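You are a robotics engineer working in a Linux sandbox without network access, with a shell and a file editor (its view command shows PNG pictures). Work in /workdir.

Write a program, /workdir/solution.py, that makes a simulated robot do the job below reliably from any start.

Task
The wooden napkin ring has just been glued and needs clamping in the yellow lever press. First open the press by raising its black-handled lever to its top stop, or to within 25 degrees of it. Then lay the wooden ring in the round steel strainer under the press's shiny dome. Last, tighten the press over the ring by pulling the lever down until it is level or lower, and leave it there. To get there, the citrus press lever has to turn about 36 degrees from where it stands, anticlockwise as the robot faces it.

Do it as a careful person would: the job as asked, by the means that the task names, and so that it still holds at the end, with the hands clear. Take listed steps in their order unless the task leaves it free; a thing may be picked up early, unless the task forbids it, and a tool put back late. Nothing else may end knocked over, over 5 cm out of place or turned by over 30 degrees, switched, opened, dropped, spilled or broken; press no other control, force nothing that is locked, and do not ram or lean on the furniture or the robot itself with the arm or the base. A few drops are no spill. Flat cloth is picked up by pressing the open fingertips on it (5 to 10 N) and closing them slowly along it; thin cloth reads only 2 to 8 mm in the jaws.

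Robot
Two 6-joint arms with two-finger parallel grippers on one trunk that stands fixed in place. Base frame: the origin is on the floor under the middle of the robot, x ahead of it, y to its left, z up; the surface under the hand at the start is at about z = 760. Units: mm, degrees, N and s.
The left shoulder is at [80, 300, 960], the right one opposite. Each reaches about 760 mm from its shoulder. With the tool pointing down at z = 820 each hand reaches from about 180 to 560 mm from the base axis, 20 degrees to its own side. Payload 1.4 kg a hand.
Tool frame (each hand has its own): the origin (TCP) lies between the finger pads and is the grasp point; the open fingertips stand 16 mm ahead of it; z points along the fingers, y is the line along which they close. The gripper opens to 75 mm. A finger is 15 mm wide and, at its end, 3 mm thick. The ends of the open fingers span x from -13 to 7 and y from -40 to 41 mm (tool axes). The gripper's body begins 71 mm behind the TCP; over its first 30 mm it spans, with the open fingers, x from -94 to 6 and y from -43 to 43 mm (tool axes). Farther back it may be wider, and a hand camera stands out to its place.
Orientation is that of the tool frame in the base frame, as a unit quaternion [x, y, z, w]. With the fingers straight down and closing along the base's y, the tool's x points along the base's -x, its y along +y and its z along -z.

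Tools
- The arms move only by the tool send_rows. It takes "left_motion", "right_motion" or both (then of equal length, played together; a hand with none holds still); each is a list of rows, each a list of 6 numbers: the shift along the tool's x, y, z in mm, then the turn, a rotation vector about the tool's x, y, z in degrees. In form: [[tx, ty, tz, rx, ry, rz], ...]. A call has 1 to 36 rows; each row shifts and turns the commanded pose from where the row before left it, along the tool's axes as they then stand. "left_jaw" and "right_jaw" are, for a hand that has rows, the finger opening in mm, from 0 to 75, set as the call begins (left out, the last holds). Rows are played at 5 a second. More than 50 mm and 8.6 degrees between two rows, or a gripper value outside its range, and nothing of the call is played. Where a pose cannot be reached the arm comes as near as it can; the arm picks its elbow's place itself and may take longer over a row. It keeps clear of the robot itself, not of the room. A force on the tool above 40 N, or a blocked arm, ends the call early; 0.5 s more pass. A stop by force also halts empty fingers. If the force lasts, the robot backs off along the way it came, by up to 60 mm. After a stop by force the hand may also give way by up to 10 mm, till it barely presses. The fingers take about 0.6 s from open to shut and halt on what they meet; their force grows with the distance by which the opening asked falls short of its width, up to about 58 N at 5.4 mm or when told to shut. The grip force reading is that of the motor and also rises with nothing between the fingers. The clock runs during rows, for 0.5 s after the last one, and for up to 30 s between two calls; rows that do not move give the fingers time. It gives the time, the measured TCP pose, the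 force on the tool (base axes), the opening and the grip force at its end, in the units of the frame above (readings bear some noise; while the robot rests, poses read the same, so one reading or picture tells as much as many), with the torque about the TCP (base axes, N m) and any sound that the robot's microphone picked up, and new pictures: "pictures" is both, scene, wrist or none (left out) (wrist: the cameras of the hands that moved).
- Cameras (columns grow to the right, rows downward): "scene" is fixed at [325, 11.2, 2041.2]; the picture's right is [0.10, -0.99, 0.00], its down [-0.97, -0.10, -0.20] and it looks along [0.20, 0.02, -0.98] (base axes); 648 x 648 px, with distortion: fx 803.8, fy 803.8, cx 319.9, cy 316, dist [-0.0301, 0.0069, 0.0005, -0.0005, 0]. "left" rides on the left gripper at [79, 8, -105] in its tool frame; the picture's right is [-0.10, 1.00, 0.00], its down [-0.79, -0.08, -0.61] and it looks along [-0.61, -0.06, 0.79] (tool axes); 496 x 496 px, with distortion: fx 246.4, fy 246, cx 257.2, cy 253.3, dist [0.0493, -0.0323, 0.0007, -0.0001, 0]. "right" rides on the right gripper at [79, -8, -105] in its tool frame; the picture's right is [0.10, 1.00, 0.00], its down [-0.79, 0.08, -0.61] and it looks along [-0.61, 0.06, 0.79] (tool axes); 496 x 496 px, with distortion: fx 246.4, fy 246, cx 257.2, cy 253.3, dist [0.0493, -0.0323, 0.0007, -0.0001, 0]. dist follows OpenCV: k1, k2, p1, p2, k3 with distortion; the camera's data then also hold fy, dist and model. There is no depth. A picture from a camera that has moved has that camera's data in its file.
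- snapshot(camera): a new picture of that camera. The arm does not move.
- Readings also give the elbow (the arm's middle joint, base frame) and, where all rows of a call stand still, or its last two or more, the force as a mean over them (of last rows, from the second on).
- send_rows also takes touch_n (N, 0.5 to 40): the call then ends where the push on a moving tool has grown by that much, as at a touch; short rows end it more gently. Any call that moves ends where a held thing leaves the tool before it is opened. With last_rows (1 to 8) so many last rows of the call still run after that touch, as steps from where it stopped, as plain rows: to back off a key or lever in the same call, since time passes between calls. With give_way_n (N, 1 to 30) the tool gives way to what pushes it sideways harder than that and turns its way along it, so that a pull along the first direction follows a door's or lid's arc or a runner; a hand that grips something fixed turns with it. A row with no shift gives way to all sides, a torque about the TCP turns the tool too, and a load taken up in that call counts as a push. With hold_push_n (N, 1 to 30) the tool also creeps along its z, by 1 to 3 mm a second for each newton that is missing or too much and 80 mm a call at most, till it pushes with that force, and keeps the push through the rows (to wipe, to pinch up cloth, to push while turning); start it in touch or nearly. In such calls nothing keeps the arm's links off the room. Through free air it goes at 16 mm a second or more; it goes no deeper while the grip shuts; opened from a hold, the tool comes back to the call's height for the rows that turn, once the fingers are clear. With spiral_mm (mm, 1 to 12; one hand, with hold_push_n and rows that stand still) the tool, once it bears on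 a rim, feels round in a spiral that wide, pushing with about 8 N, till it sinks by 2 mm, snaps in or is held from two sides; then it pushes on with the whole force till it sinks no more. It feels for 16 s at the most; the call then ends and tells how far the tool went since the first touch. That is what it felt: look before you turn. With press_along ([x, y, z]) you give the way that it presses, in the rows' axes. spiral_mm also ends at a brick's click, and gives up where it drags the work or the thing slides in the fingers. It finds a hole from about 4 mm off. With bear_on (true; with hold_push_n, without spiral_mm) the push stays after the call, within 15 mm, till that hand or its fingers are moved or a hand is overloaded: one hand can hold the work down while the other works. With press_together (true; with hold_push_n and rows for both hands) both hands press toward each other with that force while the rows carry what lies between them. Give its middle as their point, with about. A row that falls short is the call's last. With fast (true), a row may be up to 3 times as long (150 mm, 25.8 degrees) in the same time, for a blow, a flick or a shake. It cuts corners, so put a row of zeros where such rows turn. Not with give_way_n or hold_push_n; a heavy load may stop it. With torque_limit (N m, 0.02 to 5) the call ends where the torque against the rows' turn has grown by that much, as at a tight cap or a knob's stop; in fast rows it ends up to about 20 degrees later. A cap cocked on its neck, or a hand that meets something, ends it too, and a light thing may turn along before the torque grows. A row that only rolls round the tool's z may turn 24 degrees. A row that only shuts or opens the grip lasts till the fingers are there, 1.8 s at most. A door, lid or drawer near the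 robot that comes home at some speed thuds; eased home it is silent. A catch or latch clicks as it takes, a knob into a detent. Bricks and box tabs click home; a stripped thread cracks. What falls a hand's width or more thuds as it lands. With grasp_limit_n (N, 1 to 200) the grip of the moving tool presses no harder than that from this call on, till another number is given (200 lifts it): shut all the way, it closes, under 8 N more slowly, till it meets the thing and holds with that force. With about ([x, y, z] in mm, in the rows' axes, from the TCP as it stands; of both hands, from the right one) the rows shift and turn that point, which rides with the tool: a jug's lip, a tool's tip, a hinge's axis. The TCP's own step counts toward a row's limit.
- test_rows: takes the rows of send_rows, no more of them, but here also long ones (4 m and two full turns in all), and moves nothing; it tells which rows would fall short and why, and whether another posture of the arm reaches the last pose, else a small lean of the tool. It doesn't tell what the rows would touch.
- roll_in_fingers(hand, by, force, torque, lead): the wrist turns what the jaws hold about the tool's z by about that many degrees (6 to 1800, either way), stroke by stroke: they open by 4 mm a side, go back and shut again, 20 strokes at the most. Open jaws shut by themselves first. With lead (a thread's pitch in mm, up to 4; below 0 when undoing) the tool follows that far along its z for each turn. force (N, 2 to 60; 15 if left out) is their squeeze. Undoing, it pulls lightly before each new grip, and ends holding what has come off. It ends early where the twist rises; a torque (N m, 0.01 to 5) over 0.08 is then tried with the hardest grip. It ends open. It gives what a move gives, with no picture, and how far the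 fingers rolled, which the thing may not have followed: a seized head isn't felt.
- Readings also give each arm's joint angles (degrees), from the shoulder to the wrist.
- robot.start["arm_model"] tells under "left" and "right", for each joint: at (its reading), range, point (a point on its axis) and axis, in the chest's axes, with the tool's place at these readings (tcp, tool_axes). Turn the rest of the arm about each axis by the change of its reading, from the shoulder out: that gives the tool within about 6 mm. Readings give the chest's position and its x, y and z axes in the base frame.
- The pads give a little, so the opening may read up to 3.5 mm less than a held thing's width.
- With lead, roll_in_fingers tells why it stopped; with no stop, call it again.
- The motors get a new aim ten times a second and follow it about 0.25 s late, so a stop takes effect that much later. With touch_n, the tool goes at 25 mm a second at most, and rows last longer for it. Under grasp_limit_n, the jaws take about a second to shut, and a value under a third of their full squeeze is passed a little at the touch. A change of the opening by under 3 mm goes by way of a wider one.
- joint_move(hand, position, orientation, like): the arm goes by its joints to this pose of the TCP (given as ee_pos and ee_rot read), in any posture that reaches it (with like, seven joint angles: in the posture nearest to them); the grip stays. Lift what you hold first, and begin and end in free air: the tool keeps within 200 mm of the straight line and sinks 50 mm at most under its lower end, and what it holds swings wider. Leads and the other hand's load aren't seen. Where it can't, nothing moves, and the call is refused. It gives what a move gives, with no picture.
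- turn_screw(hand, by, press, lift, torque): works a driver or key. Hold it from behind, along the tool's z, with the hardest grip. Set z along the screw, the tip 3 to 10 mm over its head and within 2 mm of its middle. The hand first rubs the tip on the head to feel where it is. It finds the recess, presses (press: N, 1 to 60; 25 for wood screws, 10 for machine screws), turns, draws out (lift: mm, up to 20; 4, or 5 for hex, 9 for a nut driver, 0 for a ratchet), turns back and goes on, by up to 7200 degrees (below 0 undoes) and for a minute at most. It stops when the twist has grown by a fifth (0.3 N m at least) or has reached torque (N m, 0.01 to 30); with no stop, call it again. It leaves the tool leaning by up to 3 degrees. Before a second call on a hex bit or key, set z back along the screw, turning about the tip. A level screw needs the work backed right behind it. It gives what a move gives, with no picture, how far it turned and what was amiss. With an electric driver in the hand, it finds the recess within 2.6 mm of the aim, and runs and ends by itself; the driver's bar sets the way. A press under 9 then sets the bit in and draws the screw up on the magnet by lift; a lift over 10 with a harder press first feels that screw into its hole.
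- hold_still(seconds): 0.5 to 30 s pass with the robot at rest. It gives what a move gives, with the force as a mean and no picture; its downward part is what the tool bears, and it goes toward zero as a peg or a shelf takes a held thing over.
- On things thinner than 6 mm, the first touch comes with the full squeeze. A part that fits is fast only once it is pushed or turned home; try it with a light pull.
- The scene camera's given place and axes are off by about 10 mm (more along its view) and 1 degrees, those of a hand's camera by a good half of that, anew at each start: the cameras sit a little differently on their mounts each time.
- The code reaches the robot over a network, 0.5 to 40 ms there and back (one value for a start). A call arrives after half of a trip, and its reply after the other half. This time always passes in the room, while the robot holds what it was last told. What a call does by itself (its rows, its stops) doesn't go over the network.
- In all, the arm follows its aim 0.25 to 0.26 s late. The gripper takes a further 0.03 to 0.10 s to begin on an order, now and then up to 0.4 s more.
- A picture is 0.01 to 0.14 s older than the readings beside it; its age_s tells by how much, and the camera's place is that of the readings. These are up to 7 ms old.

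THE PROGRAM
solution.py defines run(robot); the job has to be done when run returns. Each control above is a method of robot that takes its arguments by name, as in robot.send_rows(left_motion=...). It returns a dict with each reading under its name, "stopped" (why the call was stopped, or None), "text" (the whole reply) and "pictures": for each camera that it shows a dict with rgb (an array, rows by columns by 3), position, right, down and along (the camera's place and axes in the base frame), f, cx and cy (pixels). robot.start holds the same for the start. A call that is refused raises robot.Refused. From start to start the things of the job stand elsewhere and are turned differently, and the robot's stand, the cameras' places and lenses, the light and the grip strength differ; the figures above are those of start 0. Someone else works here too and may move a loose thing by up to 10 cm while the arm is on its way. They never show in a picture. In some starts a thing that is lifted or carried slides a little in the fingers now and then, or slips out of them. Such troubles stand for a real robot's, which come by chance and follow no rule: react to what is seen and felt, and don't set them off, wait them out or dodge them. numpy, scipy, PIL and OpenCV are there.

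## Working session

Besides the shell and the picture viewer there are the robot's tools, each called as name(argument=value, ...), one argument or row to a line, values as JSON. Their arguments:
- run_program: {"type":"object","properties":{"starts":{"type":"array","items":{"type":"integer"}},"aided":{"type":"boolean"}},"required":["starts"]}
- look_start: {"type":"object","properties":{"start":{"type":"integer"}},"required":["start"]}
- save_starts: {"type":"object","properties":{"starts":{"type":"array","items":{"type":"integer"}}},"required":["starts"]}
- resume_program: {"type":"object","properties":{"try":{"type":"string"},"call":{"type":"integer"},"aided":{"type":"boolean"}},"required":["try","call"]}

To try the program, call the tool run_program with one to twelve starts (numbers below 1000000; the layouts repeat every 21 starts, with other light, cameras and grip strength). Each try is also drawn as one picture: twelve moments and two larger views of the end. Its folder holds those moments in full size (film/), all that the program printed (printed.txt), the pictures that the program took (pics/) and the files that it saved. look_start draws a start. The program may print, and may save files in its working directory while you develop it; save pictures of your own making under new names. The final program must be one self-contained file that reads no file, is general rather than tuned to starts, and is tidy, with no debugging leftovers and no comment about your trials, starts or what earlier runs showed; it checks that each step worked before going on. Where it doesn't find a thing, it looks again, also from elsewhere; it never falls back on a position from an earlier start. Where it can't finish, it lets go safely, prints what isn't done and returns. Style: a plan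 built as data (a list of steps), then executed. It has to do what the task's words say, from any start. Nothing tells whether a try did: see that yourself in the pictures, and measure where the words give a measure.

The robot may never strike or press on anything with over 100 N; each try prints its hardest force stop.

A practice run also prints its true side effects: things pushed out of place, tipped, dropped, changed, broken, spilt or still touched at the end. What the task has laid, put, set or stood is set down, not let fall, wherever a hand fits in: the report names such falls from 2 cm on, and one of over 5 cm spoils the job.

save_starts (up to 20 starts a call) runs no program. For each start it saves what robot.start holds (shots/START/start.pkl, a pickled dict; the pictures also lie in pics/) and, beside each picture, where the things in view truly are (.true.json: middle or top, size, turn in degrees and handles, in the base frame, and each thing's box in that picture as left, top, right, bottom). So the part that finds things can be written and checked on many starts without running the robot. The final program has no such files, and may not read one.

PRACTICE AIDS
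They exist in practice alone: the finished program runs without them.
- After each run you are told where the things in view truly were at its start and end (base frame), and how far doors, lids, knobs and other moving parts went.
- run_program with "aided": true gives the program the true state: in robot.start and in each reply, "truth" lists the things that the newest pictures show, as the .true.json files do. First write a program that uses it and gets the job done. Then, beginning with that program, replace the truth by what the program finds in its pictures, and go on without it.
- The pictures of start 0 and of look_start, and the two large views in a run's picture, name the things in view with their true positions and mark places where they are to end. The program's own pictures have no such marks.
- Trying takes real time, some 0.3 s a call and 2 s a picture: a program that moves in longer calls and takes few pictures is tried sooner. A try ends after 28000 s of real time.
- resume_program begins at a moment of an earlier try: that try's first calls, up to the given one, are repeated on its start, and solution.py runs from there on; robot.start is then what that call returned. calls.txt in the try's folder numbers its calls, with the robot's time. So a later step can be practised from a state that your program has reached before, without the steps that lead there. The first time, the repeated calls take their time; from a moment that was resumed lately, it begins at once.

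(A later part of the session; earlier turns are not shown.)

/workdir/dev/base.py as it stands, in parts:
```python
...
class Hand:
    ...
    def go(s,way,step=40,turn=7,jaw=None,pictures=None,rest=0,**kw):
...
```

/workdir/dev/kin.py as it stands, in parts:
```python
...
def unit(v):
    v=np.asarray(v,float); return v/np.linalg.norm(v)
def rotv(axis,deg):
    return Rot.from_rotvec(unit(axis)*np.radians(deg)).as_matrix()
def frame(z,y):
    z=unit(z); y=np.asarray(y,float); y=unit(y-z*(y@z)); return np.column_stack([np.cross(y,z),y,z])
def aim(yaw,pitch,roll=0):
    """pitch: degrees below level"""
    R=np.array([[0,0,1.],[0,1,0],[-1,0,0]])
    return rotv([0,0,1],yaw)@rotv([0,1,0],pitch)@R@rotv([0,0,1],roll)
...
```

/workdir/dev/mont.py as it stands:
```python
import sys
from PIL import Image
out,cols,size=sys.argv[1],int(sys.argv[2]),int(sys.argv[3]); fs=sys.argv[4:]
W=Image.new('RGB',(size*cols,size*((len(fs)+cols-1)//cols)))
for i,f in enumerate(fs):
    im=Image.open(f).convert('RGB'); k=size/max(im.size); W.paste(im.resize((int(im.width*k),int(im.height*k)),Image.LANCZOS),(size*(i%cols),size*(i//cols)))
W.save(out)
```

View /workdir/m.png

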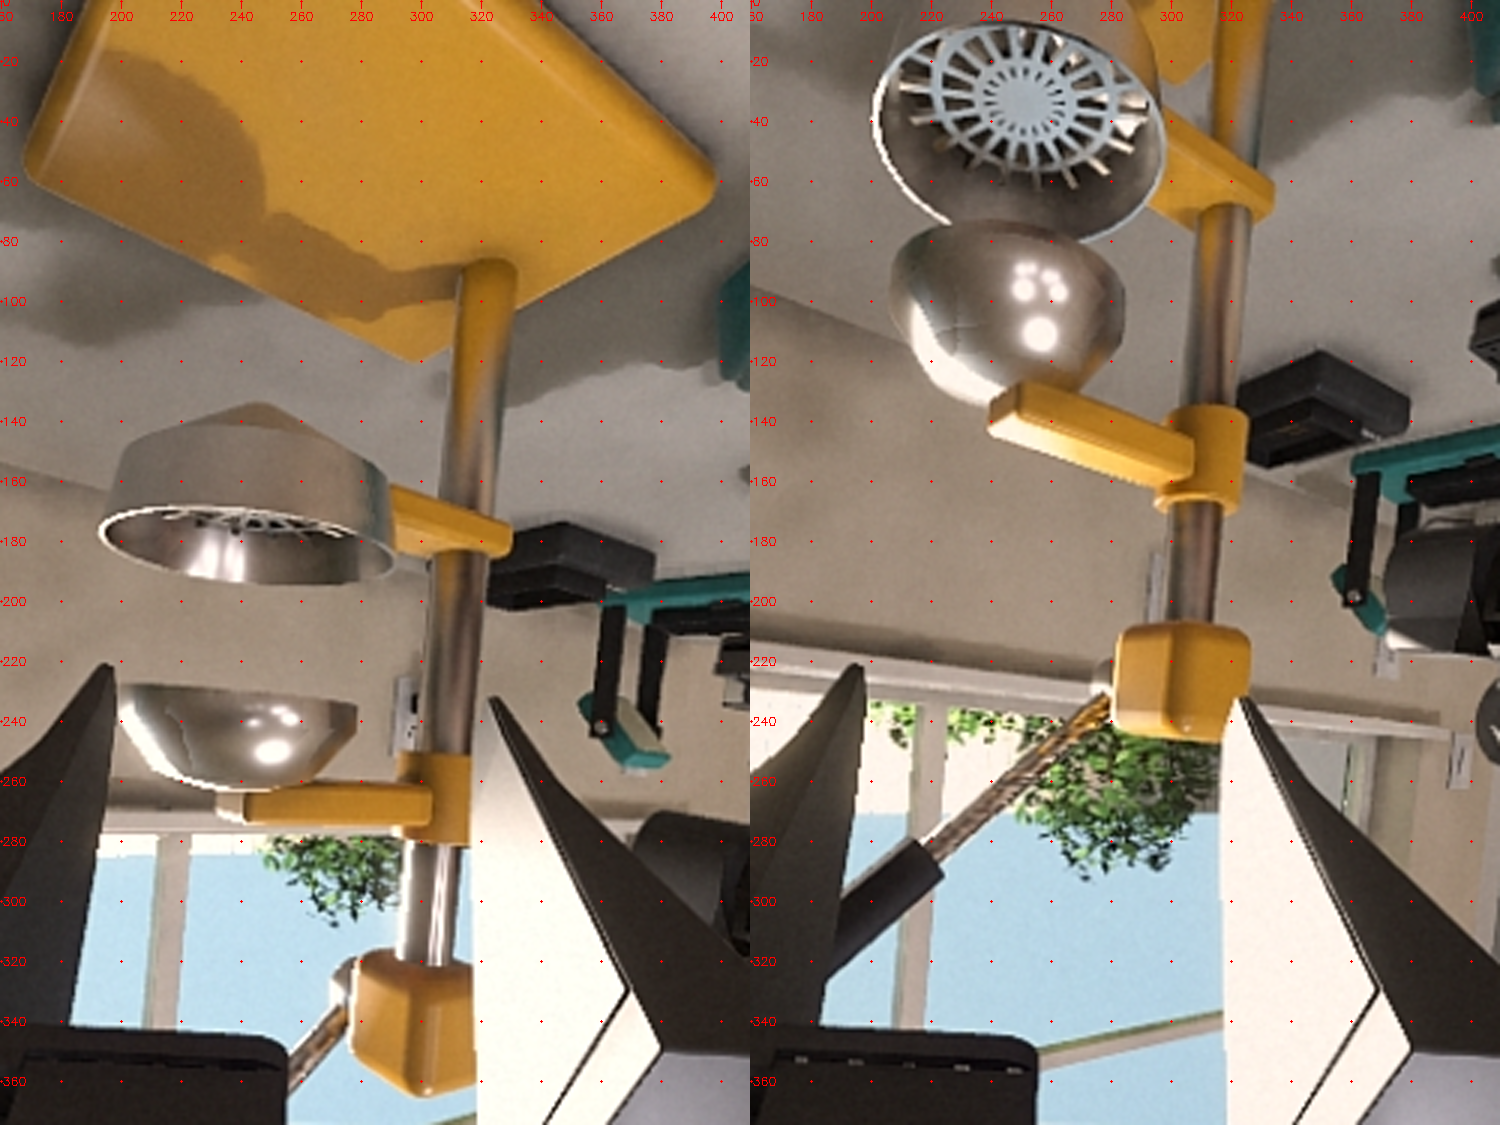

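```bash
cd /workdir/dev; cat > model.py <<'E'
from kin import *
import json,glob
def box(c,h,r,n=3):
    d=[unit([np.cos(a)*np.cos(b),np.sin(a)*np.cos(b),np.sin(b)]) for a in np.linspace(0,np.pi/2,n) for b in np.linspace(0,np.pi/2,n)]
    d=np.unique(np.round(d,6),axis=0)
    return np.vstack([np.array(c)+np.array([sx,sy,sz])*(np.array(h)-r+r*d) for sx in(-1,1) for sy in(-1,1) for sz in(-1,1)])
def lathe(c,prof,n=32):
    a=np.linspace(0,2*np.pi,n,endpoint=False)
    return np.vstack([np.column_stack([c[0]+r*np.cos(a),c[1]+r*np.sin(a),np.full(n,z)]) for r,z in prof])
def rod(el,r0,r1,rad):
    P=lathe((0,0),[(rad,r0),(rad,r1)],24)
    return P@rotv([1,0,0],90-el).T+[40,75,360]
P0=dict(bh=18,br=6,colr=13,hx=25,hy=25,hz=25,hr=8,rimr=54,rimz=170,str_r=52,str_z=140,domer=46,domez=218,domet=255,domer2=36,domez2=243,
  az=263,ahz=8,ahx=12,ay0=-40,cr=18,cz0=245,cz1=283,sz=140,shz=6,shx=12,sy1=92,h0=170,h1=260,hrad=12,rrad=6)
def parts(p,el=39.0):
    return dict(base=box((0,0,p['bh']/2),(85,110,p['bh']/2),p['br']),
      head=box((0,75,385-p['hz']),(p['hx'],p['hy'],p['hz']),p['hr']),
      col=lathe((0,75),[(p['colr'],p['bh']),(p['colr'],340)]),
      strainer=lathe((0,-35),[(p['rimr'],p['rimz']),(p['str_r'],p['str_z'])]),
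      dome=lathe((0,-35),[(p['domer'],p['domez']),(p['domer2'],p['domez2']),(15,p['domet'])]),
      arm=box((0,(p['ay0']+75)/2,p['az']),(p['ahx'],(75-p['ay0'])/2,p['ahz']),2),
      collar=lathe((0,75),[(p['cr'],p['cz0']),(p['cr'],p['cz1'])]),
      sarm=box((0,(15+p['sy1'])/2,p['sz']),(p['shx'],(p['sy1']-15)/2,p['shz']),2),
      handle=rod(el,p['h0'],p['h1'],p['hrad']),rod=rod(el,0,p['h0'],p['rrad']))
class Cam:
    def __init__(s,d):
        s.R=Rot.from_matrix(np.column_stack([d['right'],d['down'],d['along']])).as_matrix(); s.p=np.array(d['position'],float)
        s.K=np.array([[d['f'],0,d['cx']],[0,d.get('fy',d['f']),d['cy']],[0,0,1.]]); s.D=np.array(d['dist'],float)
    def proj(s,P,R=None,p=None):
        X=(np.atleast_2d(P)-(s.p if p is None else p))@(s.R if R is None else R)
        x=X[:,:2]/X[:,2:]; r2=np.minimum((x*x).sum(1),2.5)[:,None]; k1,k2,p1,p2,k3=s.D
        xy=x[:,:1]*x[:,1:]
        x=x*(1+k1*r2+k2*r2*r2)+np.hstack([2*p1*xy+p2*(r2+2*x[:,:1]**2),p1*(r2+2*x[:,1:]**2)+2*p2*xy])
        return x*[s.K[0,0],s.K[1,1]]+s.K[:2,2]
    def ray(s,uv):
        x=cv2.undistortPoints(np.array(uv,float).reshape(-1,1,2),s.K,s.D).reshape(-1,2)
        return np.column_stack([x,np.ones(len(x))])@s.R.T
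def load(f):
    d=json.load(open(f+'.json')); d['rgb']=cv2.imread(f+'.png')[...,::-1].copy(); return d
def outline(cam,P,step=3):
    X=(P-cam.p)@cam.R; x=X[:,:2]/X[:,2:]
    h=cv2.convexHull(x.astype(np.float32),returnPoints=False).ravel()
    L=np.r_[0,np.cumsum(np.linalg.norm(np.roll(x[h],-1,0)-x[h],axis=1))]*cam.K[0,0]
    s=np.arange(0,L[-1],step); i=np.searchsorted(L,s,'right')-1; f=(s-L[i])/(L[i+1]-L[i])
    a,b=h[i],np.roll(h,-1)[i]
    f=f/X[b,2]/(f/X[b,2]+(1-f)/X[a,2])
    t=x[b]-x[a]; t/=np.linalg.norm(t,axis=1)[:,None]
    return a,b,f[:,None],np.column_stack([t[:,1],-t[:,0]])
def draw(im,cam,pp,k=2):
    z=cv2.resize(im[...,::-1],None,fx=k,fy=k,interpolation=cv2.INTER_CUBIC)
    for n,P in pp.items():
        a,b,f,_=outline(cam,P,2)
        for u in cam.proj(P[a]*(1-f)+P[b]*f):
            if np.abs(u).max()<2000: cv2.circle(z,tuple(((u+.5)*k).astype(int).tolist()),0 if k<3 else 1,(255,0,0),-1)
    return z
E
cat > t2.py <<'E'
from model import *
np.set_printoptions(precision=1,suppress=True,linewidth=170)
O=np.array([557,50,760.])
out=[]
for n,pts in (('007',[((83,-108,12),(168,56)),((-83,108,12),(397,61)),((83,108,17),(298,120)),((0,75,18),(322,91)),((0,75,360),(301,342))]),):
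    d=load(f'../runs/002_start0/pics/{n}_right'); c=Cam(d); c.p-=O
    P=np.array([p for p,_ in pts],float); U=np.array([u for _,u in pts],float)
    f=lambda x: np.r_[(c.proj(P,Rot.from_rotvec(x[:3]/57.3).as_matrix()@c.R,c.p+x[3:])-U).ravel(),x[:3]/5,x[3:]/10]
    r=least_squares(f,np.zeros(6)); print(r.x,r.fun)
    out.append(draw(d['rgb'],c,parts(P0),3)[:1125,480:1230])
    c.R=Rot.from_rotvec(r.x[:3]/57.3).as_matrix()@c.R; c.p+=r.x[3:]
    out.append(draw(d['rgb'],c,parts(P0),3)[:1125,480:1230])
cv2.imwrite('../m.png',np.hstack(out))
E
python3 t2.py
```

```text
[-0.5  1.1 -0.5 -7.6 -3.1  4.6] [-1.1  0.1  1.   0.1  0.1  2.2 -0.  -0.8 -0.1 -1.2 -0.1  0.2 -0.1 -0.8 -0.3  0.5]
```

View /workdir/m.png

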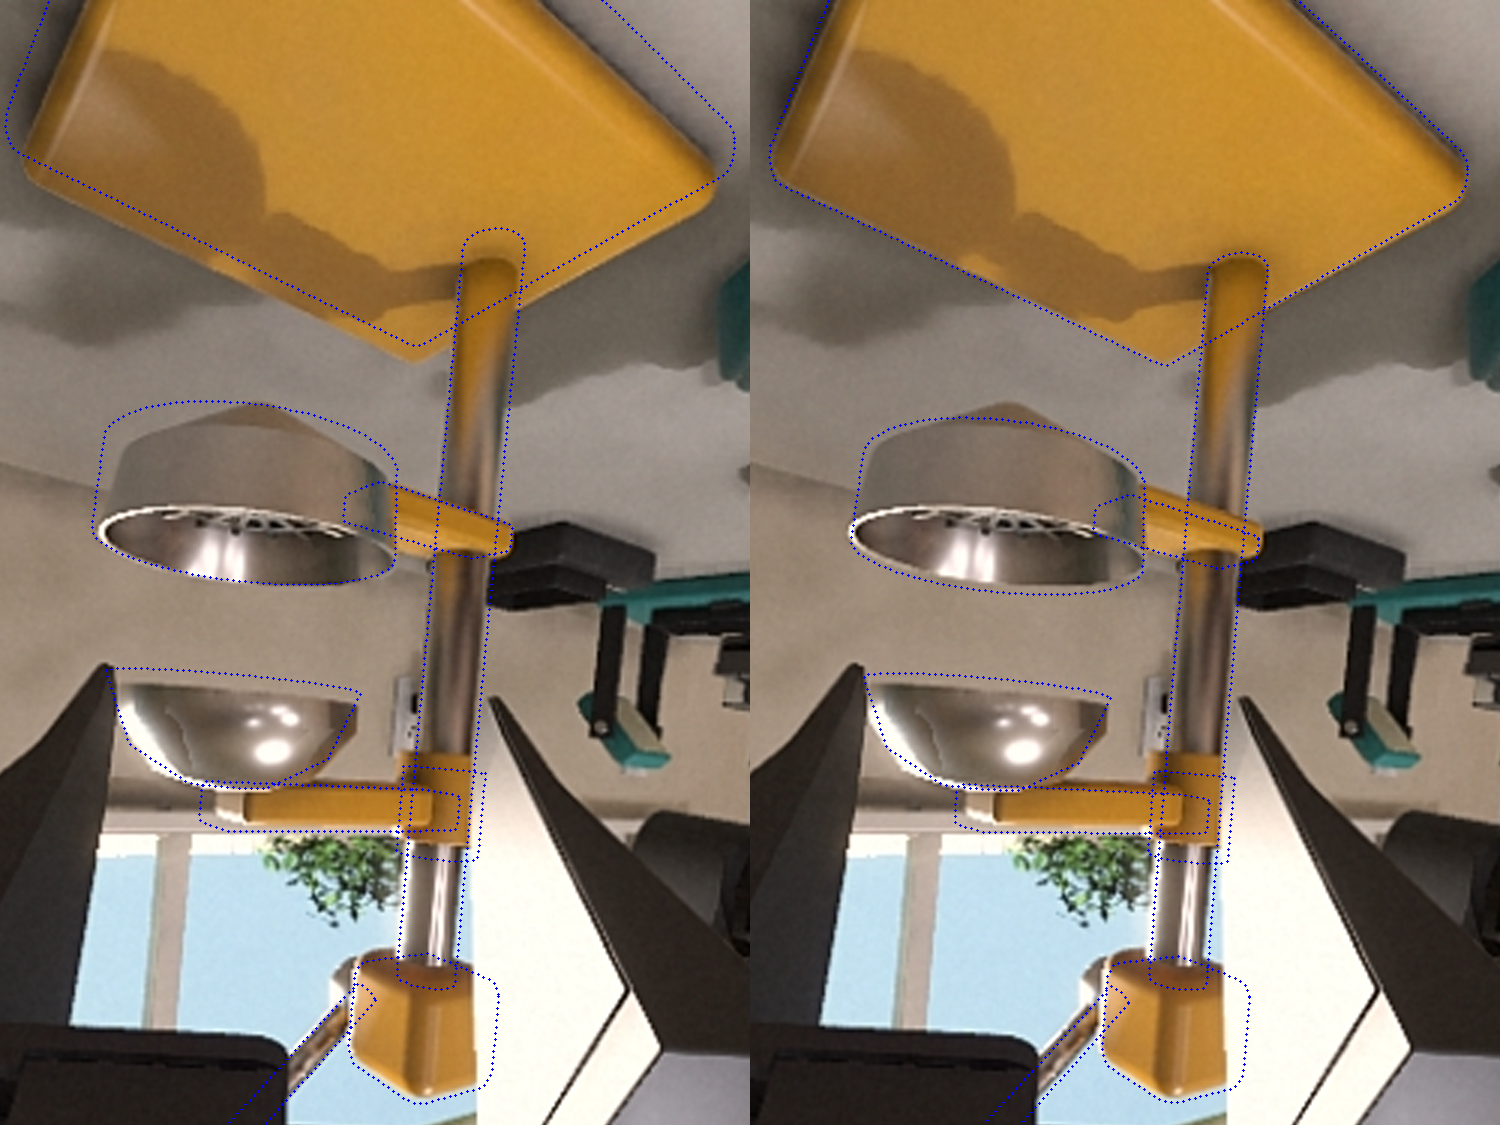

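```bash
cd /workdir/dev; cat > e2.py <<'E'
def lever_pose(piv,e,r=195,deep=8,alpha=0,beta=0):
    l=np.array([0,-np.cos(np.radians(e)),np.sin(np.radians(e))]); t=np.cross(l,[1,0,0])
    R=rotv(l,beta)@rotv(t,alpha)@frame([1,0,0],t)
    return piv+r*l+R[:,2]*deep,R
def run(robot):
    h=Hand(robot,'right'); out=[]
    T={t['name']:t for t in robot.start['truth']}
    piv=np.array(T['citrus press lever']['pivot'])
    h.go([([370,-290,1000],aim(0,70))])
    h.go([([450,-200,1400],aim(20,0,0))],pictures='both',rest=1)
    h.go([([450,-200,1400],aim(20,0,90))],pictures='both',rest=1)
    h.go([([450,-200,1400],aim(20,0,90))],pictures='both',rest=3,jaw=44)
    h.go([([450,-200,1400],aim(20,0,0))],pictures='both',rest=1)
    p,R=lever_pose(piv,39,deep=-150,beta=10)
    h.go([(p,R)],pictures='wrist',rest=1,jaw=75)
    p,R=lever_pose(piv,39,deep=-60,beta=10)
    h.go([(p,R)],pictures='wrist',rest=1,jaw=75)
    p,R=lever_pose(piv,39,beta=10)
    h.go([(p,R)],pictures='wrist',rest=1,step=15)
    h.go([(p,R)],pictures='wrist',rest=4,jaw=0,grasp_limit_n=15)
    for e in (45,50,55,60,65,70,75,80,84,87,90):
        r=h.go([lever_pose(piv,e,beta=10)],step=6,pictures='scene')
        print(e,[t['now'] for t in r['truth'] if 'lever' in t['name']],r['right_ft_torque'])
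    h.go([(h.p,h.R)],rest=3,jaw=75)
    h.go([lever_pose(piv,86,beta=10,deep=-120)],pictures='both')
    c=np.array(T['citrus press']['centre']); c[2]=0
    for p,R in [([-170,-130,1150],aim(35,35)),([-170,-130,1050],aim(35,35)),([-130,-100,1000],aim(30,30)),([-100,-90,960],aim(30,15))]:
        r=h.go([(c+p,R)],pictures='wrist',rest=1)
    print(r['truth'])
E
cat kin.py base.py e2.py > ../solution.py
```

```text
(no output)
```

run_program(
  starts=[10],
  aided=true,
)

```text
start 10: the program ran to its end; ended at 43 s after 26 calls; force stops 0; side effects: none; picture: runs/003_start10/film.png
truly, at the start (base frame, mm): citrus press lever middle [546.0, -26.0, 1202.0], turned to 46.3 degrees (shut 0.0, open 100.0); napkin ring middle [463.0, -193.0, 774.0], turned -95.0 degrees; shop towel middle [507.0, 223.0, 769.0], its own corners [[549.0, 244.0, 761.0], [567.0, 325.0, 762.0], [395.0, 251.0, 748.0], [444.0, 132.0, 762.0]], 60% lying open; hose clamp middle [606.0, -227.0, 766.0], turned 90.0 degrees; gray battery pack middle [600.0, 450.0, 789.0], turned -95.0 degrees; citrus press middle [506.0, 0.0, 952.0], turned 0.0 degrees; press cup middle [506.0, -6.0, 1001.0], slid to 51.0 (shut 0.0, open 110.0); teal battery pack middle [590.0, 600.0, 789.0], turned -95.0 degrees; fan rotor middle [770.0, -420.0, 935.0], turned to 0.0 degrees (shut 0.0, open 360.0); axial fan middle [770.0, -430.0, 930.0], turned -180.0 degrees
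truly, at the end (base frame, mm): citrus press lever middle [546.0, 40.0, 1245.0], turned to 11.3 degrees (shut 0.0, open 100.0); napkin ring middle [463.0, -193.0, 774.0], turned -95.0 degrees; press strainer top [506.0, -35.0, 906.0], turned 0.0 degrees; citrus press middle [506.0, 0.0, 952.0], turned 0.0 degrees; press cup middle [506.0, -6.0, 1040.0], slid to 12.5 (shut 0.0, open 110.0); shop towel middle [507.0, 223.0, 769.0], its own corners [[549.0, 244.0, 761.0], [567.0, 325.0, 762.0], [395.0, 251.0, 748.0], [444.0, 132.0, 762.0]], 60% lying open; gray battery pack middle [600.0, 450.0, 789.0], turned -95.0 degrees; hose clamp middle [606.0, -227.0, 766.0], turned 90.0 degrees; teal battery pack middle [590.0, 600.0, 789.0], turned -95.0 degrees
truly, parts that move: citrus press lever turns from 0 (shut) to 100 (open) degrees: 46.3 at the start, 11.3 to 48.1 on the way, 11.3 at the end; press cup slides from 0 (shut) to 110 (open) mm: 51 at the start, 12.5 to 52.9 on the way, 12.5 at the end; fan rotor turns from 0 (shut) to 360 (open) degrees: 0 at the start, 0 to 0 on the way, 0 at the end; axial fan dial turns from 0 (shut) to 90 (open) degrees: 0 at the start, 0 to 0 on the way, 0 at the end
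0, 16.9, 29.1, 122.2, 13.9] None
90 [11.3] [0.54, 0.33, 0.18]
right t 36.0 cmd [ 553.9   76.4 1315. ] off [  2.3 -41.9 -17.7] rot [11.4  1.2 -0.3] F [1.1, 0.4, -0.6] gap 75.0 q [41.8, 43.0, 0.0, 14.0, 32.0, 122.1, 10.8] None
right t 37.3 cmd [ 427.8   40.6 1313.1] off [  3.  -38.8 -21.6] rot [10.9  0.3  0.4] F [4.8, 5.2, 6.3] gap 75.0 q [51.6, 1.8, 0.0, 78.6, 6.5, 131.5, 12.7] None
right t 39.5 cmd [ 336. -130. 1150.] off [  1.3  -1.6 -42.6] rot [12.4 -0.5  0.2] F [1.8, 0.7, 3.7] gap 75.0 q [22.7, -29.0, 0.0, 117.8, 29.3, 73.8, 2.5] None
right t 40.9 cmd [ 336. -130. 1050.] off [ -3.3  16.1 -41.7] rot [11.9 -0.4  0.4] F [1.3, -1.1, 1.9] gap 75.0 q [27.9, -29.5, 0.0, 140.6, 6.9, 78.5, 4.6] None
right t 42.0 cmd [ 376. -100. 1000.] off [ -2.4  27.5 -34.2] rot [11.9 -0.1  0.5] F [-1.7, -2.1, 2.3] gap 75.0 q [34.3, -13.1, 0.0, 144.3, -17.7, 88.9, 10.5] None
right t 43.4 cmd [406. -90. 960.] off [  0.7  36.5 -30.2] rot [12.1 -0.5  0.5] F [1.0, -0.4, 2.9] gap 75.0 q [35.5, 8.6, 0.0, 153.1, -63.4, 92.9, 10.8] None
[{'name': 'citrus press lever', 'centre': [546.0, 40.0, 1245.0], 'handles': [[546.0, 23.0, 1303.0]], 'moves': 'turns', 'axis': [1.0, 0.0, 0.0], 'pivot': [546.0, 75.0, 1120.0], 'now': 11.3, 'shut_open': [0.0, 100.0]}, {'name': 'napkin ring', 'centre': [463.0, -193.0, 774.0], 'size': [44.0, 44.0, 28.0], 'yaw': -95.0, 'tilt': 0, 'foot_top_z': [760.0, 788.0]}, {'name': 'press strainer', 'top': [506.0, -35.0, 906.0], 'size': [100.0, 100.0], 'yaw': 0.0}, {'name': 'citrus press', 'centre': [506.0, 0.0, 952.0], 'size': [170.0, 220.0, 385.0], 'yaw': 0.0, 'tilt': 0, 'foot_top_z': [760.0, 1145.0]}, {'name': 'press cup', 'centre': [506.0, -6.0, 1040.0], 'moves': 'slides', 'axis': [0.0, 0.0, -1.0], 'now': 12.5, 'shut_open': [0.0, 110.0]}, {'name': 'shop towel', 'centre': [507.0, 223.0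, 769.0], 'corners': [[395.0, 251.0, 748.0], [444.0, 132.0, 762.0], [589.0, 245.0, 765.0], [567.0, 325.0, 762.0]], 'top_z': 791.0, 'own_corners': [[549.0, 244.0, 761.0], [567.0, 325.0, 762.0], [395.0, 251.0, 748.0], [444.0, 132.0, 762.0]], 'lies_open': 0.6}, {'name': 'gray battery pack', 'centre': [600.0, 450.0, 789.0], 'size': [72.0, 108.0, 58.0], 'yaw': -95.0, 'tilt': 0, 'foot_top_z': [760.0, 818.0]}, {'name': 'hose clamp', 'centre': [606.0, -227.0, 766.0], 'size': [38.0, 32.0, 12.0], 'yaw': 90.0, 'tilt': 0, 'foot_top_z': [760.0, 772.0]}, {'name': 'teal battery pack', 'centre': [590.0, 600.0, 789.0], 'size': [72.0, 108.0, 58.0], 'yaw': -95.0, 'tilt': 0, 'foot_top_z': [760.0, 818.0]}]
```

```bash
cd /workdir; cat runs/003_start10/printed.txt | cut -c1-230 | head -45; ls runs/003_start10/pics | grep png | tr '\n' ' '
```

```text
right t 1.3 cmd [ 370. -290. 1000.] off [ 0.7 -2.6  0.7] rot [ 0.1 -0.1  0.1] F [5.1, -0.7, 3.8] gap 75.0 q [1.4, -0.5, 0.0, 100.3, 60.1, 90.4, 1.2] None
right t 4.2 cmd [ 450. -200. 1400.] off [ 2.1 -2.6 -0.5] rot [ 0.1  0.  -0.5] F [3.5, -0.1, 6.3] gap 75.0 q [10.1, 5.0, 0.0, 37.7, 47.3, 80.6, 0.1] None
right t 7.6 cmd [ 450. -200. 1400.] off [ 2.5  0.8 -3.2] rot [-0.3  0.3  0.2] F [2.8, 0.9, 5.7] gap 75.0 q [0.5, -5.1, 0.0, 64.7, 30.8, 70.3, 89.8] None
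right t 9.1 cmd [ 450. -200. 1400.] off [ 2.5  0.9 -3.2] rot [-0.2  0.4  0.1] F [1.3, -0.5, 2.2] gap 44.0 q [0.5, -5.1, 0.0, 64.7, 30.8, 70.4, 89.8] None
right t 12.5 cmd [ 450. -200. 1400.] off [-1.1 -0.1  0.9] rot [0.4 0.1 0.3] F [-2.5, -2.0, -9.2] gap 44.0 q [10.1, 4.8, 0.0, 37.6, 47.5, 79.8, 0.4] None
right t 14.9 cmd [ 398.3  -92.9 1222.5] off [ 2.6 -2.5  2.8] rot [-0.6  0.1  0.1] F [3.9, 1.0, 2.6] gap 75.0 q [40.7, -24.9, 0.0, 124.0, -18.3, 123.8, 44.9] None
right t 16.2 cmd [ 486.9  -83.1 1234.6] off [-3.2 -1.3 -1.3] rot [-0.6  0.3  0. ] F [-3.1, -1.0, -2.0] gap 75.0 q [32.1, -8.4, 0.0, 110.3, -20.1, 115.4, 46.5] None
right t 18.0 cmd [ 553.9  -75.7 1243.8] off [-2.2  0.5  2.1] rot [-0.2 -0.4  0. ] F [-5.7, -1.8, -4.1] gap 75.0 q [27.8, 5.6, 0.0, 94.5, -18.7, 111.2, 47.1] None
right t 22.7 cmd [ 553.9  -75.7 1243.8] off [-1.4  1.2  2.6] rot [1.3 0.  0.2] F [-3.4, -0.9, 0.1] gap 25.2 q [27.7, 5.7, 0.0, 94.0, -18.1, 111.0, 48.7] None
right t 24.1 cmd [ 553.9  -61.9 1258.9] off [-2.4 -1.4 -2.7] rot [2.9 1.3 0.4] F [-7.0, -3.4, -5.6] gap 25.2 q [29.3, 7.2, 0.0, 88.0, -11.8, 112.1, 45.1] None
45 [44.1] [0.65, -0.02, -0.07]
right t 25.2 cmd [ 553.9  -49.3 1270.3] off [-2.3 -2.  -2.1] rot [ 3.   1.2 -0. ] F [-5.9, -5.4, -5.5] gap 25.2 q [31.1, 9.5, 0.0, 81.5, -7.0, 113.6, 40.1] None
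50 [39.0] [0.56, -0.01, 0.09]
right t 26.4 cmd [ 553.9  -35.7 1280.5] off [-2.1 -1.8 -1. ] rot [ 2.6  1.  -0.2] F [-10.1, -6.6, -8.0] gap 25.2 q [33.0, 12.4, 0.0, 74.1, -2.1, 115.0, 34.9] None
55 [33.5] [0.53, -0.08, 0.16]
right t 27.5 cmd [ 553.9  -21.3 1289.6] off [-1.9 -2.   0.2] rot [ 2.4  0.8 -0.2] F [-7.0, -4.4, -9.8] gap 25.2 q [34.9, 15.9, 0.0, 66.2, 2.8, 116.6, 29.8] None
60 [28.2] [0.61, -0.19, -0.24]
right t 28.6 cmd [ 553.9   -6.2 1297.3] off [-1.8 -1.9  0.8] rot [ 2.3  0.7 -0.1] F [-6.8, -5.8, -7.4] gap 25.0 q [36.9, 20.2, 0.0, 57.1, 8.3, 118.1, 25.0] None
65 [22.9] [0.47, -0.04, -0.05]
right t 29.8 cmd [ 553.9    9.6 1303.7] off [-1.5 -1.8  0.9] rot [ 2.2  1.1 -0.5] F [-10.2, -8.1, -9.8] gap 25.0 q [39.0, 26.5, 0.0, 44.2, 16.3, 120.2, 20.5] None
70 [17.7] [0.52, -0.21, -0.11]
right t 31.1 cmd [ 553.9   25.9 1308.7] off [-1.2 -2.6  2.3] rot [ 2.4  0.8 -0.7] F [-3.0, -3.3, -4.0] gap 24.8 q [40.8, 35.1, 0.0, 27.1, 25.2, 121.9, 16.0] None
75 [12.8] [0.4, 0.06, 0.02]
right t 32.0 cmd [ 553.9   42.5 1312.3] off [  0.9 -13.8  -1.2] rot [ 6.2  0.4 -0.5] F [1.4, -0.3, -0.2] gap 24.8 q [41.2, 41.6, 0.0, 14.8, 30.8, 122.0, 14.6] None
80 [11.7] [0.44, 0.34, 0.12]
right t 32.7 cmd [ 553.9   56.  1314.1] off [  0.1 -27.3   0.1] rot [10.3 -0.1 -0.4] F [1.1, -1.4, 1.4] gap 24.8 q [41.3, 41.0, 0.0, 15.7, 30.0, 122.1, 14.3] None
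84 [11.6] [0.43, 0.26, 0.17]
right t 33.5 cmd [ 553.9   66.2 1314.8] off [ -0.3 -37.4  -0.4] rot [13.3 -0.1 -0.4] F [0.3, -2.5, -1.2] gap 24.8 q [41.3, 40.4, 0.0, 17.0, 29.2, 122.1, 14.2] None
87 [11.5] [0.49, 0.29, 0.16]
right t 34.2 cmd [ 553.9   76.4 1315. ] off [ -0.3 -47.   -1. ] rot [15.9 -0.3 -0.4] F [0.0, -2.7, -1.0] gap 25.0 q [41.4, 40.5, 0.0, 16.9, 29.1, 122.2, 13.9] None
90 [11.3] [0.54, 0.33, 0.18]
right t 36.0 cmd [ 553.9   76.4 1315. ] off [  2.3 -41.9 -17.7] rot [11.4  1.2 -0.3] F [1.1, 0.4, -0.6] gap 75.0 q [41.8, 43.0, 0.0, 14.0, 32.0, 122.1, 10.8] None
right t 37.3 cmd [ 427.8   40.6 1313.1] off [  3.  -38.8 -21.6] rot [10.9  0.3  0.4] F [4.8, 5.2, 6.3] gap 75.0 q [51.6, 1.8, 0.0, 78.6, 6.5, 131.5, 12.7] None
right t 39.5 cmd [ 336. -130. 1150.] off [  1.3  -1.6 -42.6] rot [12.4 -0.5  0.2] F [1.8, 0.7, 3.7] gap 75.0 q [22.7, -29.0, 0.0, 117.8, 29.3, 73.8, 2.5] None
right t 40.9 cmd [ 336. -130. 1050.] off [ -3.3  16.1 -41.7] rot [11.9 -0.4  0.4] F [1.3, -1.1, 1.9] gap 75.0 q [27.9, -29.5, 0.0, 140.6, 6.9, 78.5, 4.6] None
right t 42.0 cmd [ 376. -100. 1000.] off [ -2.4  27.5 -34.2] rot [11.9 -0.1  0.5] F [-1.7, -2.1, 2.3] gap 75.0 q [34.3, -13.1, 0.0, 144.3, -17.7, 88.9, 10.5] None
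right t 43.4 cmd [406. -90. 960.] off [  0.7  36.5 -30.2] rot [12.1 -0.5  0.5] F [1.0, -0.4, 2.9] gap 75.0 q [35.5, 8.6, 0.0, 153.1, -63.4, 92.9, 10.8] None
[{'name': 'citrus press lever', 'centre': [546.0, 40.0, 1245.0], 'handles': [[546.0, 23.0, 1303.0]], 'moves': 'turns', 'axis': [1.0, 0.0, 0.0], 'pivot': [546.0, 75.0, 1120.0], 'now': 11.3, 'shut_open': [0.0, 100.0]}, {'name': 'nap
000_left.png 000_right.png 000_scene.png 002_right.png 002_scene.png 003_right.png 003_scene.png 004_right.png 004_scene.png 005_right.png 005_scene.png 006_right.png 007_right.png 008_right.png 010_right.png 011_scene.png 012_scene.png 013_scene.png 014_scene.png 015_scene.png 016_scene.png 017_scene.png 018_scene.png 019_scene.png 020_scene.png 021_scene.png 023_right.png 023_scene.png 024_right.png 025_right.png 026_right.png 027_right.png 
```

```bash
cd /workdir; python3 dev/mont.py m.png 3 496 runs/003_start10/pics/{003_scene,004_scene,005_scene,006_right,007_right,010_right}.png
```

```text
(no output)
```

View /workdir/m.png

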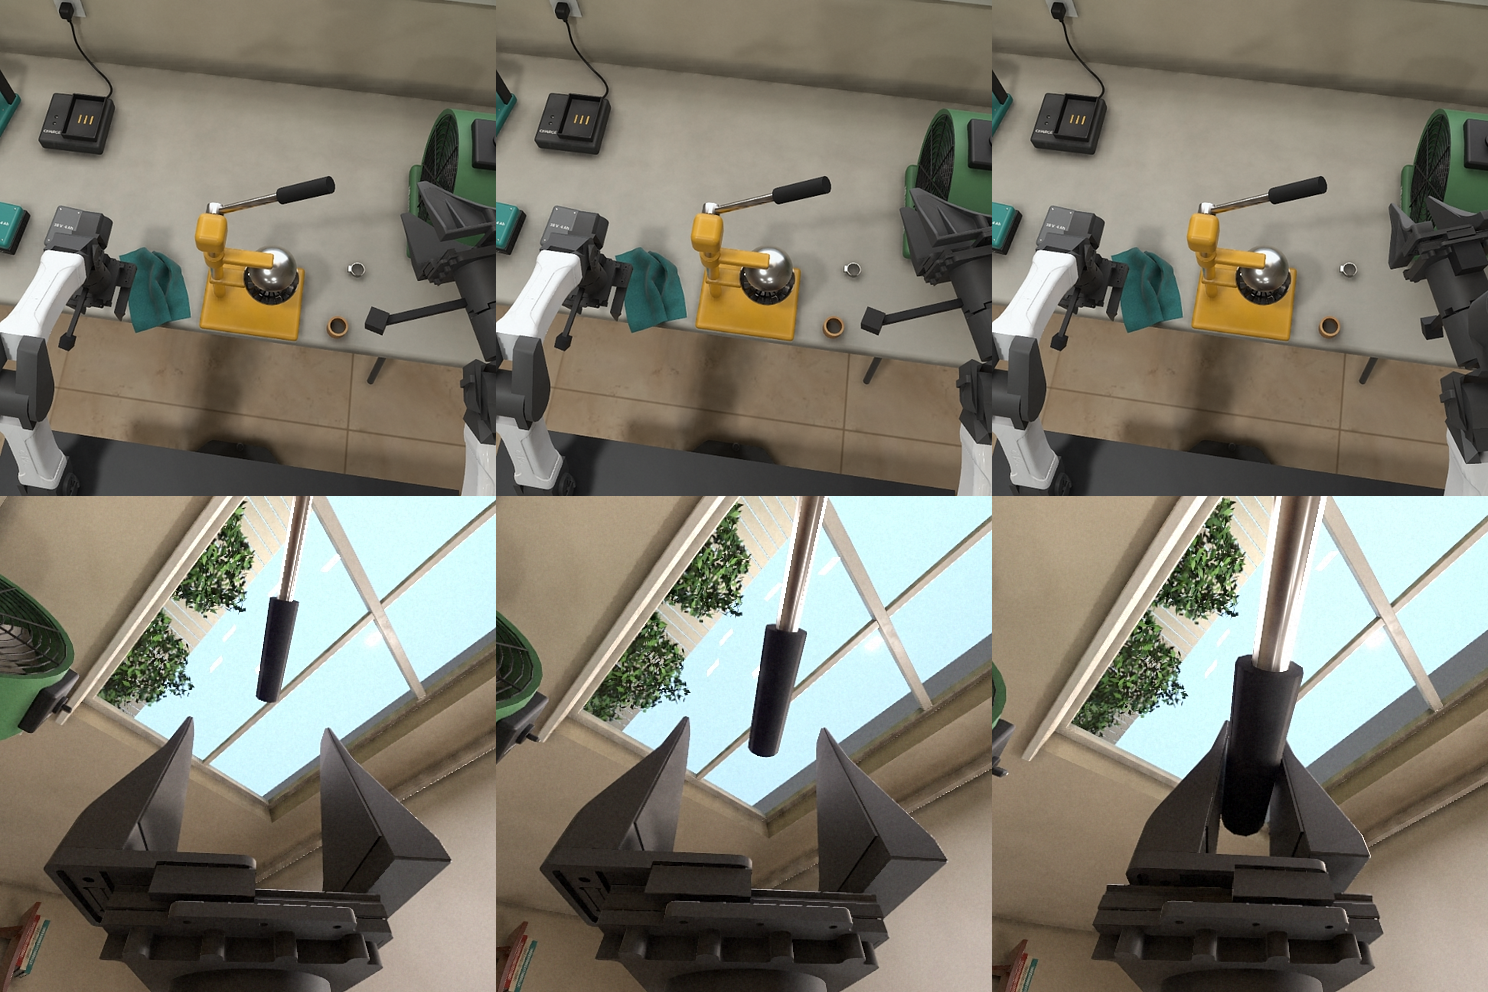

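```bash
cd /workdir/dev; cat > t3.py <<'E'
from model import *
out=[]
for n,R in (('003',aim(20,0,90)),('005',aim(20,0,0))):
    d=load(f'../runs/003_start10/pics/{n}_scene'); c=Cam(d); p=np.array([452,-199,1397.])
    pp=dict(body=box((-44,0,-86),(50,43,15),0.1),tip=box((-3,0,8),(10,40,8),.1),cam=box((79,-8,-105),(2,2,2),.1),motor=lathe((-44,0),[(28,-100),(28,-170)]))
    pp={k:v@R.T+p for k,v in pp.items()}
    out.append(draw(d['rgb'],c,pp,3)[3*210:3*500,3*440:])
cv2.imwrite('../m.png',np.hstack(out))
E
python3 t3.py
```

```text
(no output)
```

View /workdir/m.png

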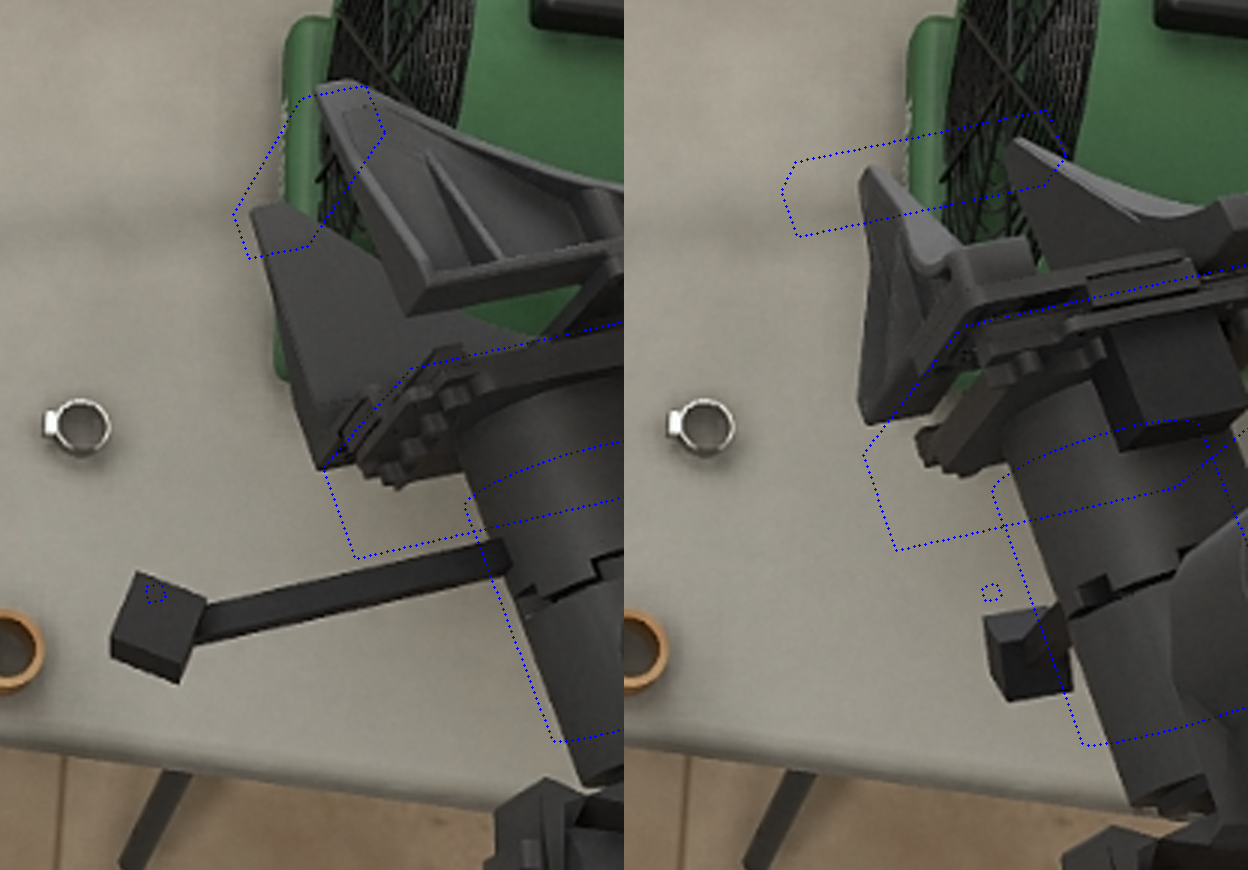

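```bash
cd /workdir/dev; cat > t4.py <<'E'
from model import *
rows=[]
for h in ('right','left'):
    t=[]
    for s in range(0,20,2):
        d=load(f'../shots/{s}/pics/000_{h}'); t.append(cv2.resize(d['rgb'][190:370,110:400,::-1],None,fx=1,fy=1))
    rows+= [np.hstack(t[:5]),np.hstack(t[5:])]
cv2.imwrite('../m.png',np.vstack(rows))
for s in range(20):
    st=pickle.load(open(f'../shots/{s}/start.pkl','rb')); o=[]
    for h in ('right','left'):
        d=st['pictures'][h]; c=Cam(d); R=Rot.from_quat(st[h+'_ee_rot']).as_matrix(); p=np.array(st[h+'_ee_pos'])
        o.append((np.round(R.T@(c.p-p),1).tolist(),d['f'],d['cx'],d['cy'],d['rgb'].shape[:2]))
    if s<6: print(s,o,st['pictures']['scene']['f'])
E
python3 t4.py
```

```text
0 [([78.0, -9.1, -105.4], 246.4, 257.2, 253.3, (496, 496)), ([79.3, 8.1, -104.9], 246.4, 257.2, 253.3, (496, 496))] 803.8
1 [([78.9, -6.4, -105.3], 246.4, 257.2, 253.3, (496, 496)), ([79.3, 7.6, -104.8], 246.4, 257.2, 253.3, (496, 496))] 851.1
2 [([77.6, -8.4, -105.7], 246.4, 257.2, 253.3, (496, 496)), ([79.8, 8.3, -104.9], 246.4, 257.2, 253.3, (496, 496))] 851.1
3 [([80.8, -7.7, -105.5], 246.4, 257.2, 253.3, (496, 496)), ([78.6, 7.6, -104.5], 246.4, 257.2, 253.3, (496, 496))] 747.6
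4 [([79.0, -5.5, -105.7], 246.4, 257.2, 253.3, (496, 496)), ([79.4, 7.2, -104.7], 246.4, 257.2, 253.3, (496, 496))] 851.1
5 [([78.3, -7.9, -105.0], 246.4, 257.2, 253.3, (496, 496)), ([79.7, 7.9, -104.7], 246.4, 257.2, 253.3, (496, 496))] 851.1
```

View /workdir/m.png

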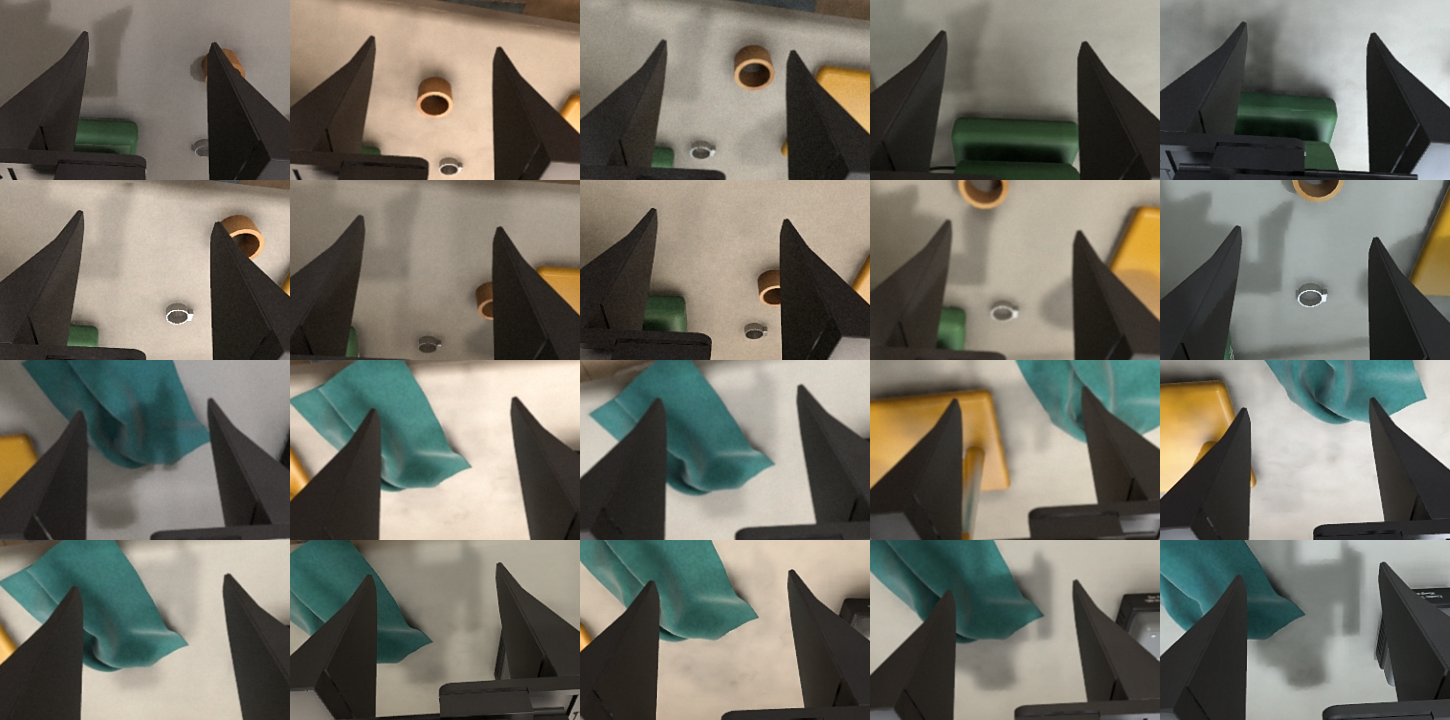

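```bash
cd /workdir/dev; cat > e3.py <<'E'
def run(robot):
    h=Hand(robot,'right'); out=[]
    T={t['name']:t for t in robot.start['truth']}
    c=np.array(T['citrus press']['centre']); c[2]=760
    ring=np.array(T['napkin ring']['centre']); s=c+[0,-35,0]
    h.go([([360,-300,930],aim(0,80)),([300,-330,1000],aim(10,55))],pictures='both',rest=1)
    sh=np.array([60,-300,0])
    yaw=np.degrees(np.arctan2(*(s-sh)[1::-1]))
    f=rotv([0,0,1],yaw)[:,0]
    h.go([(s-190*f+[0,0,380],aim(yaw,45))],pictures='wrist',rest=1)
    h.go([(s-170*f+[0,0,260],aim(yaw,30))],pictures='wrist',rest=1)
    h.go([(s-120*f+[0,0,215],aim(yaw,17))],pictures='wrist',rest=1)
    h.go([(s-170*f+[0,0,260],aim(yaw,30))])
    yaw=max(20,np.degrees(np.arctan2(*(ring-sh)[1::-1])))
    f=rotv([0,0,1],yaw)[:,0]
    h.go([(ring-100*f+[0,0,180],aim(yaw,55))])
    h.go([(ring-70*f+[0,0,100],aim(yaw,60))],pictures='wrist',rest=1)
    h.go([(ring-35*f+[0,0,45],aim(yaw,48))],pictures='wrist',rest=1)
    h.go([(ring-100*f+[0,0,200],aim(yaw,55))])
    cam=robot.start['pictures']['scene']['position']
    if abs(cam[0]-325)<1:
        h.go([([330,-150,1300],aim(20,0))])
        h.go([([400,-20,1450],aim(20,0,90))],pictures='scene',rest=1,jaw=44)
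        h.go([([400,-20,1450],aim(20,0,0))],pictures='scene',rest=1,jaw=44)
E
cat kin.py base.py e3.py > ../solution.py
```

```text
(no output)
```

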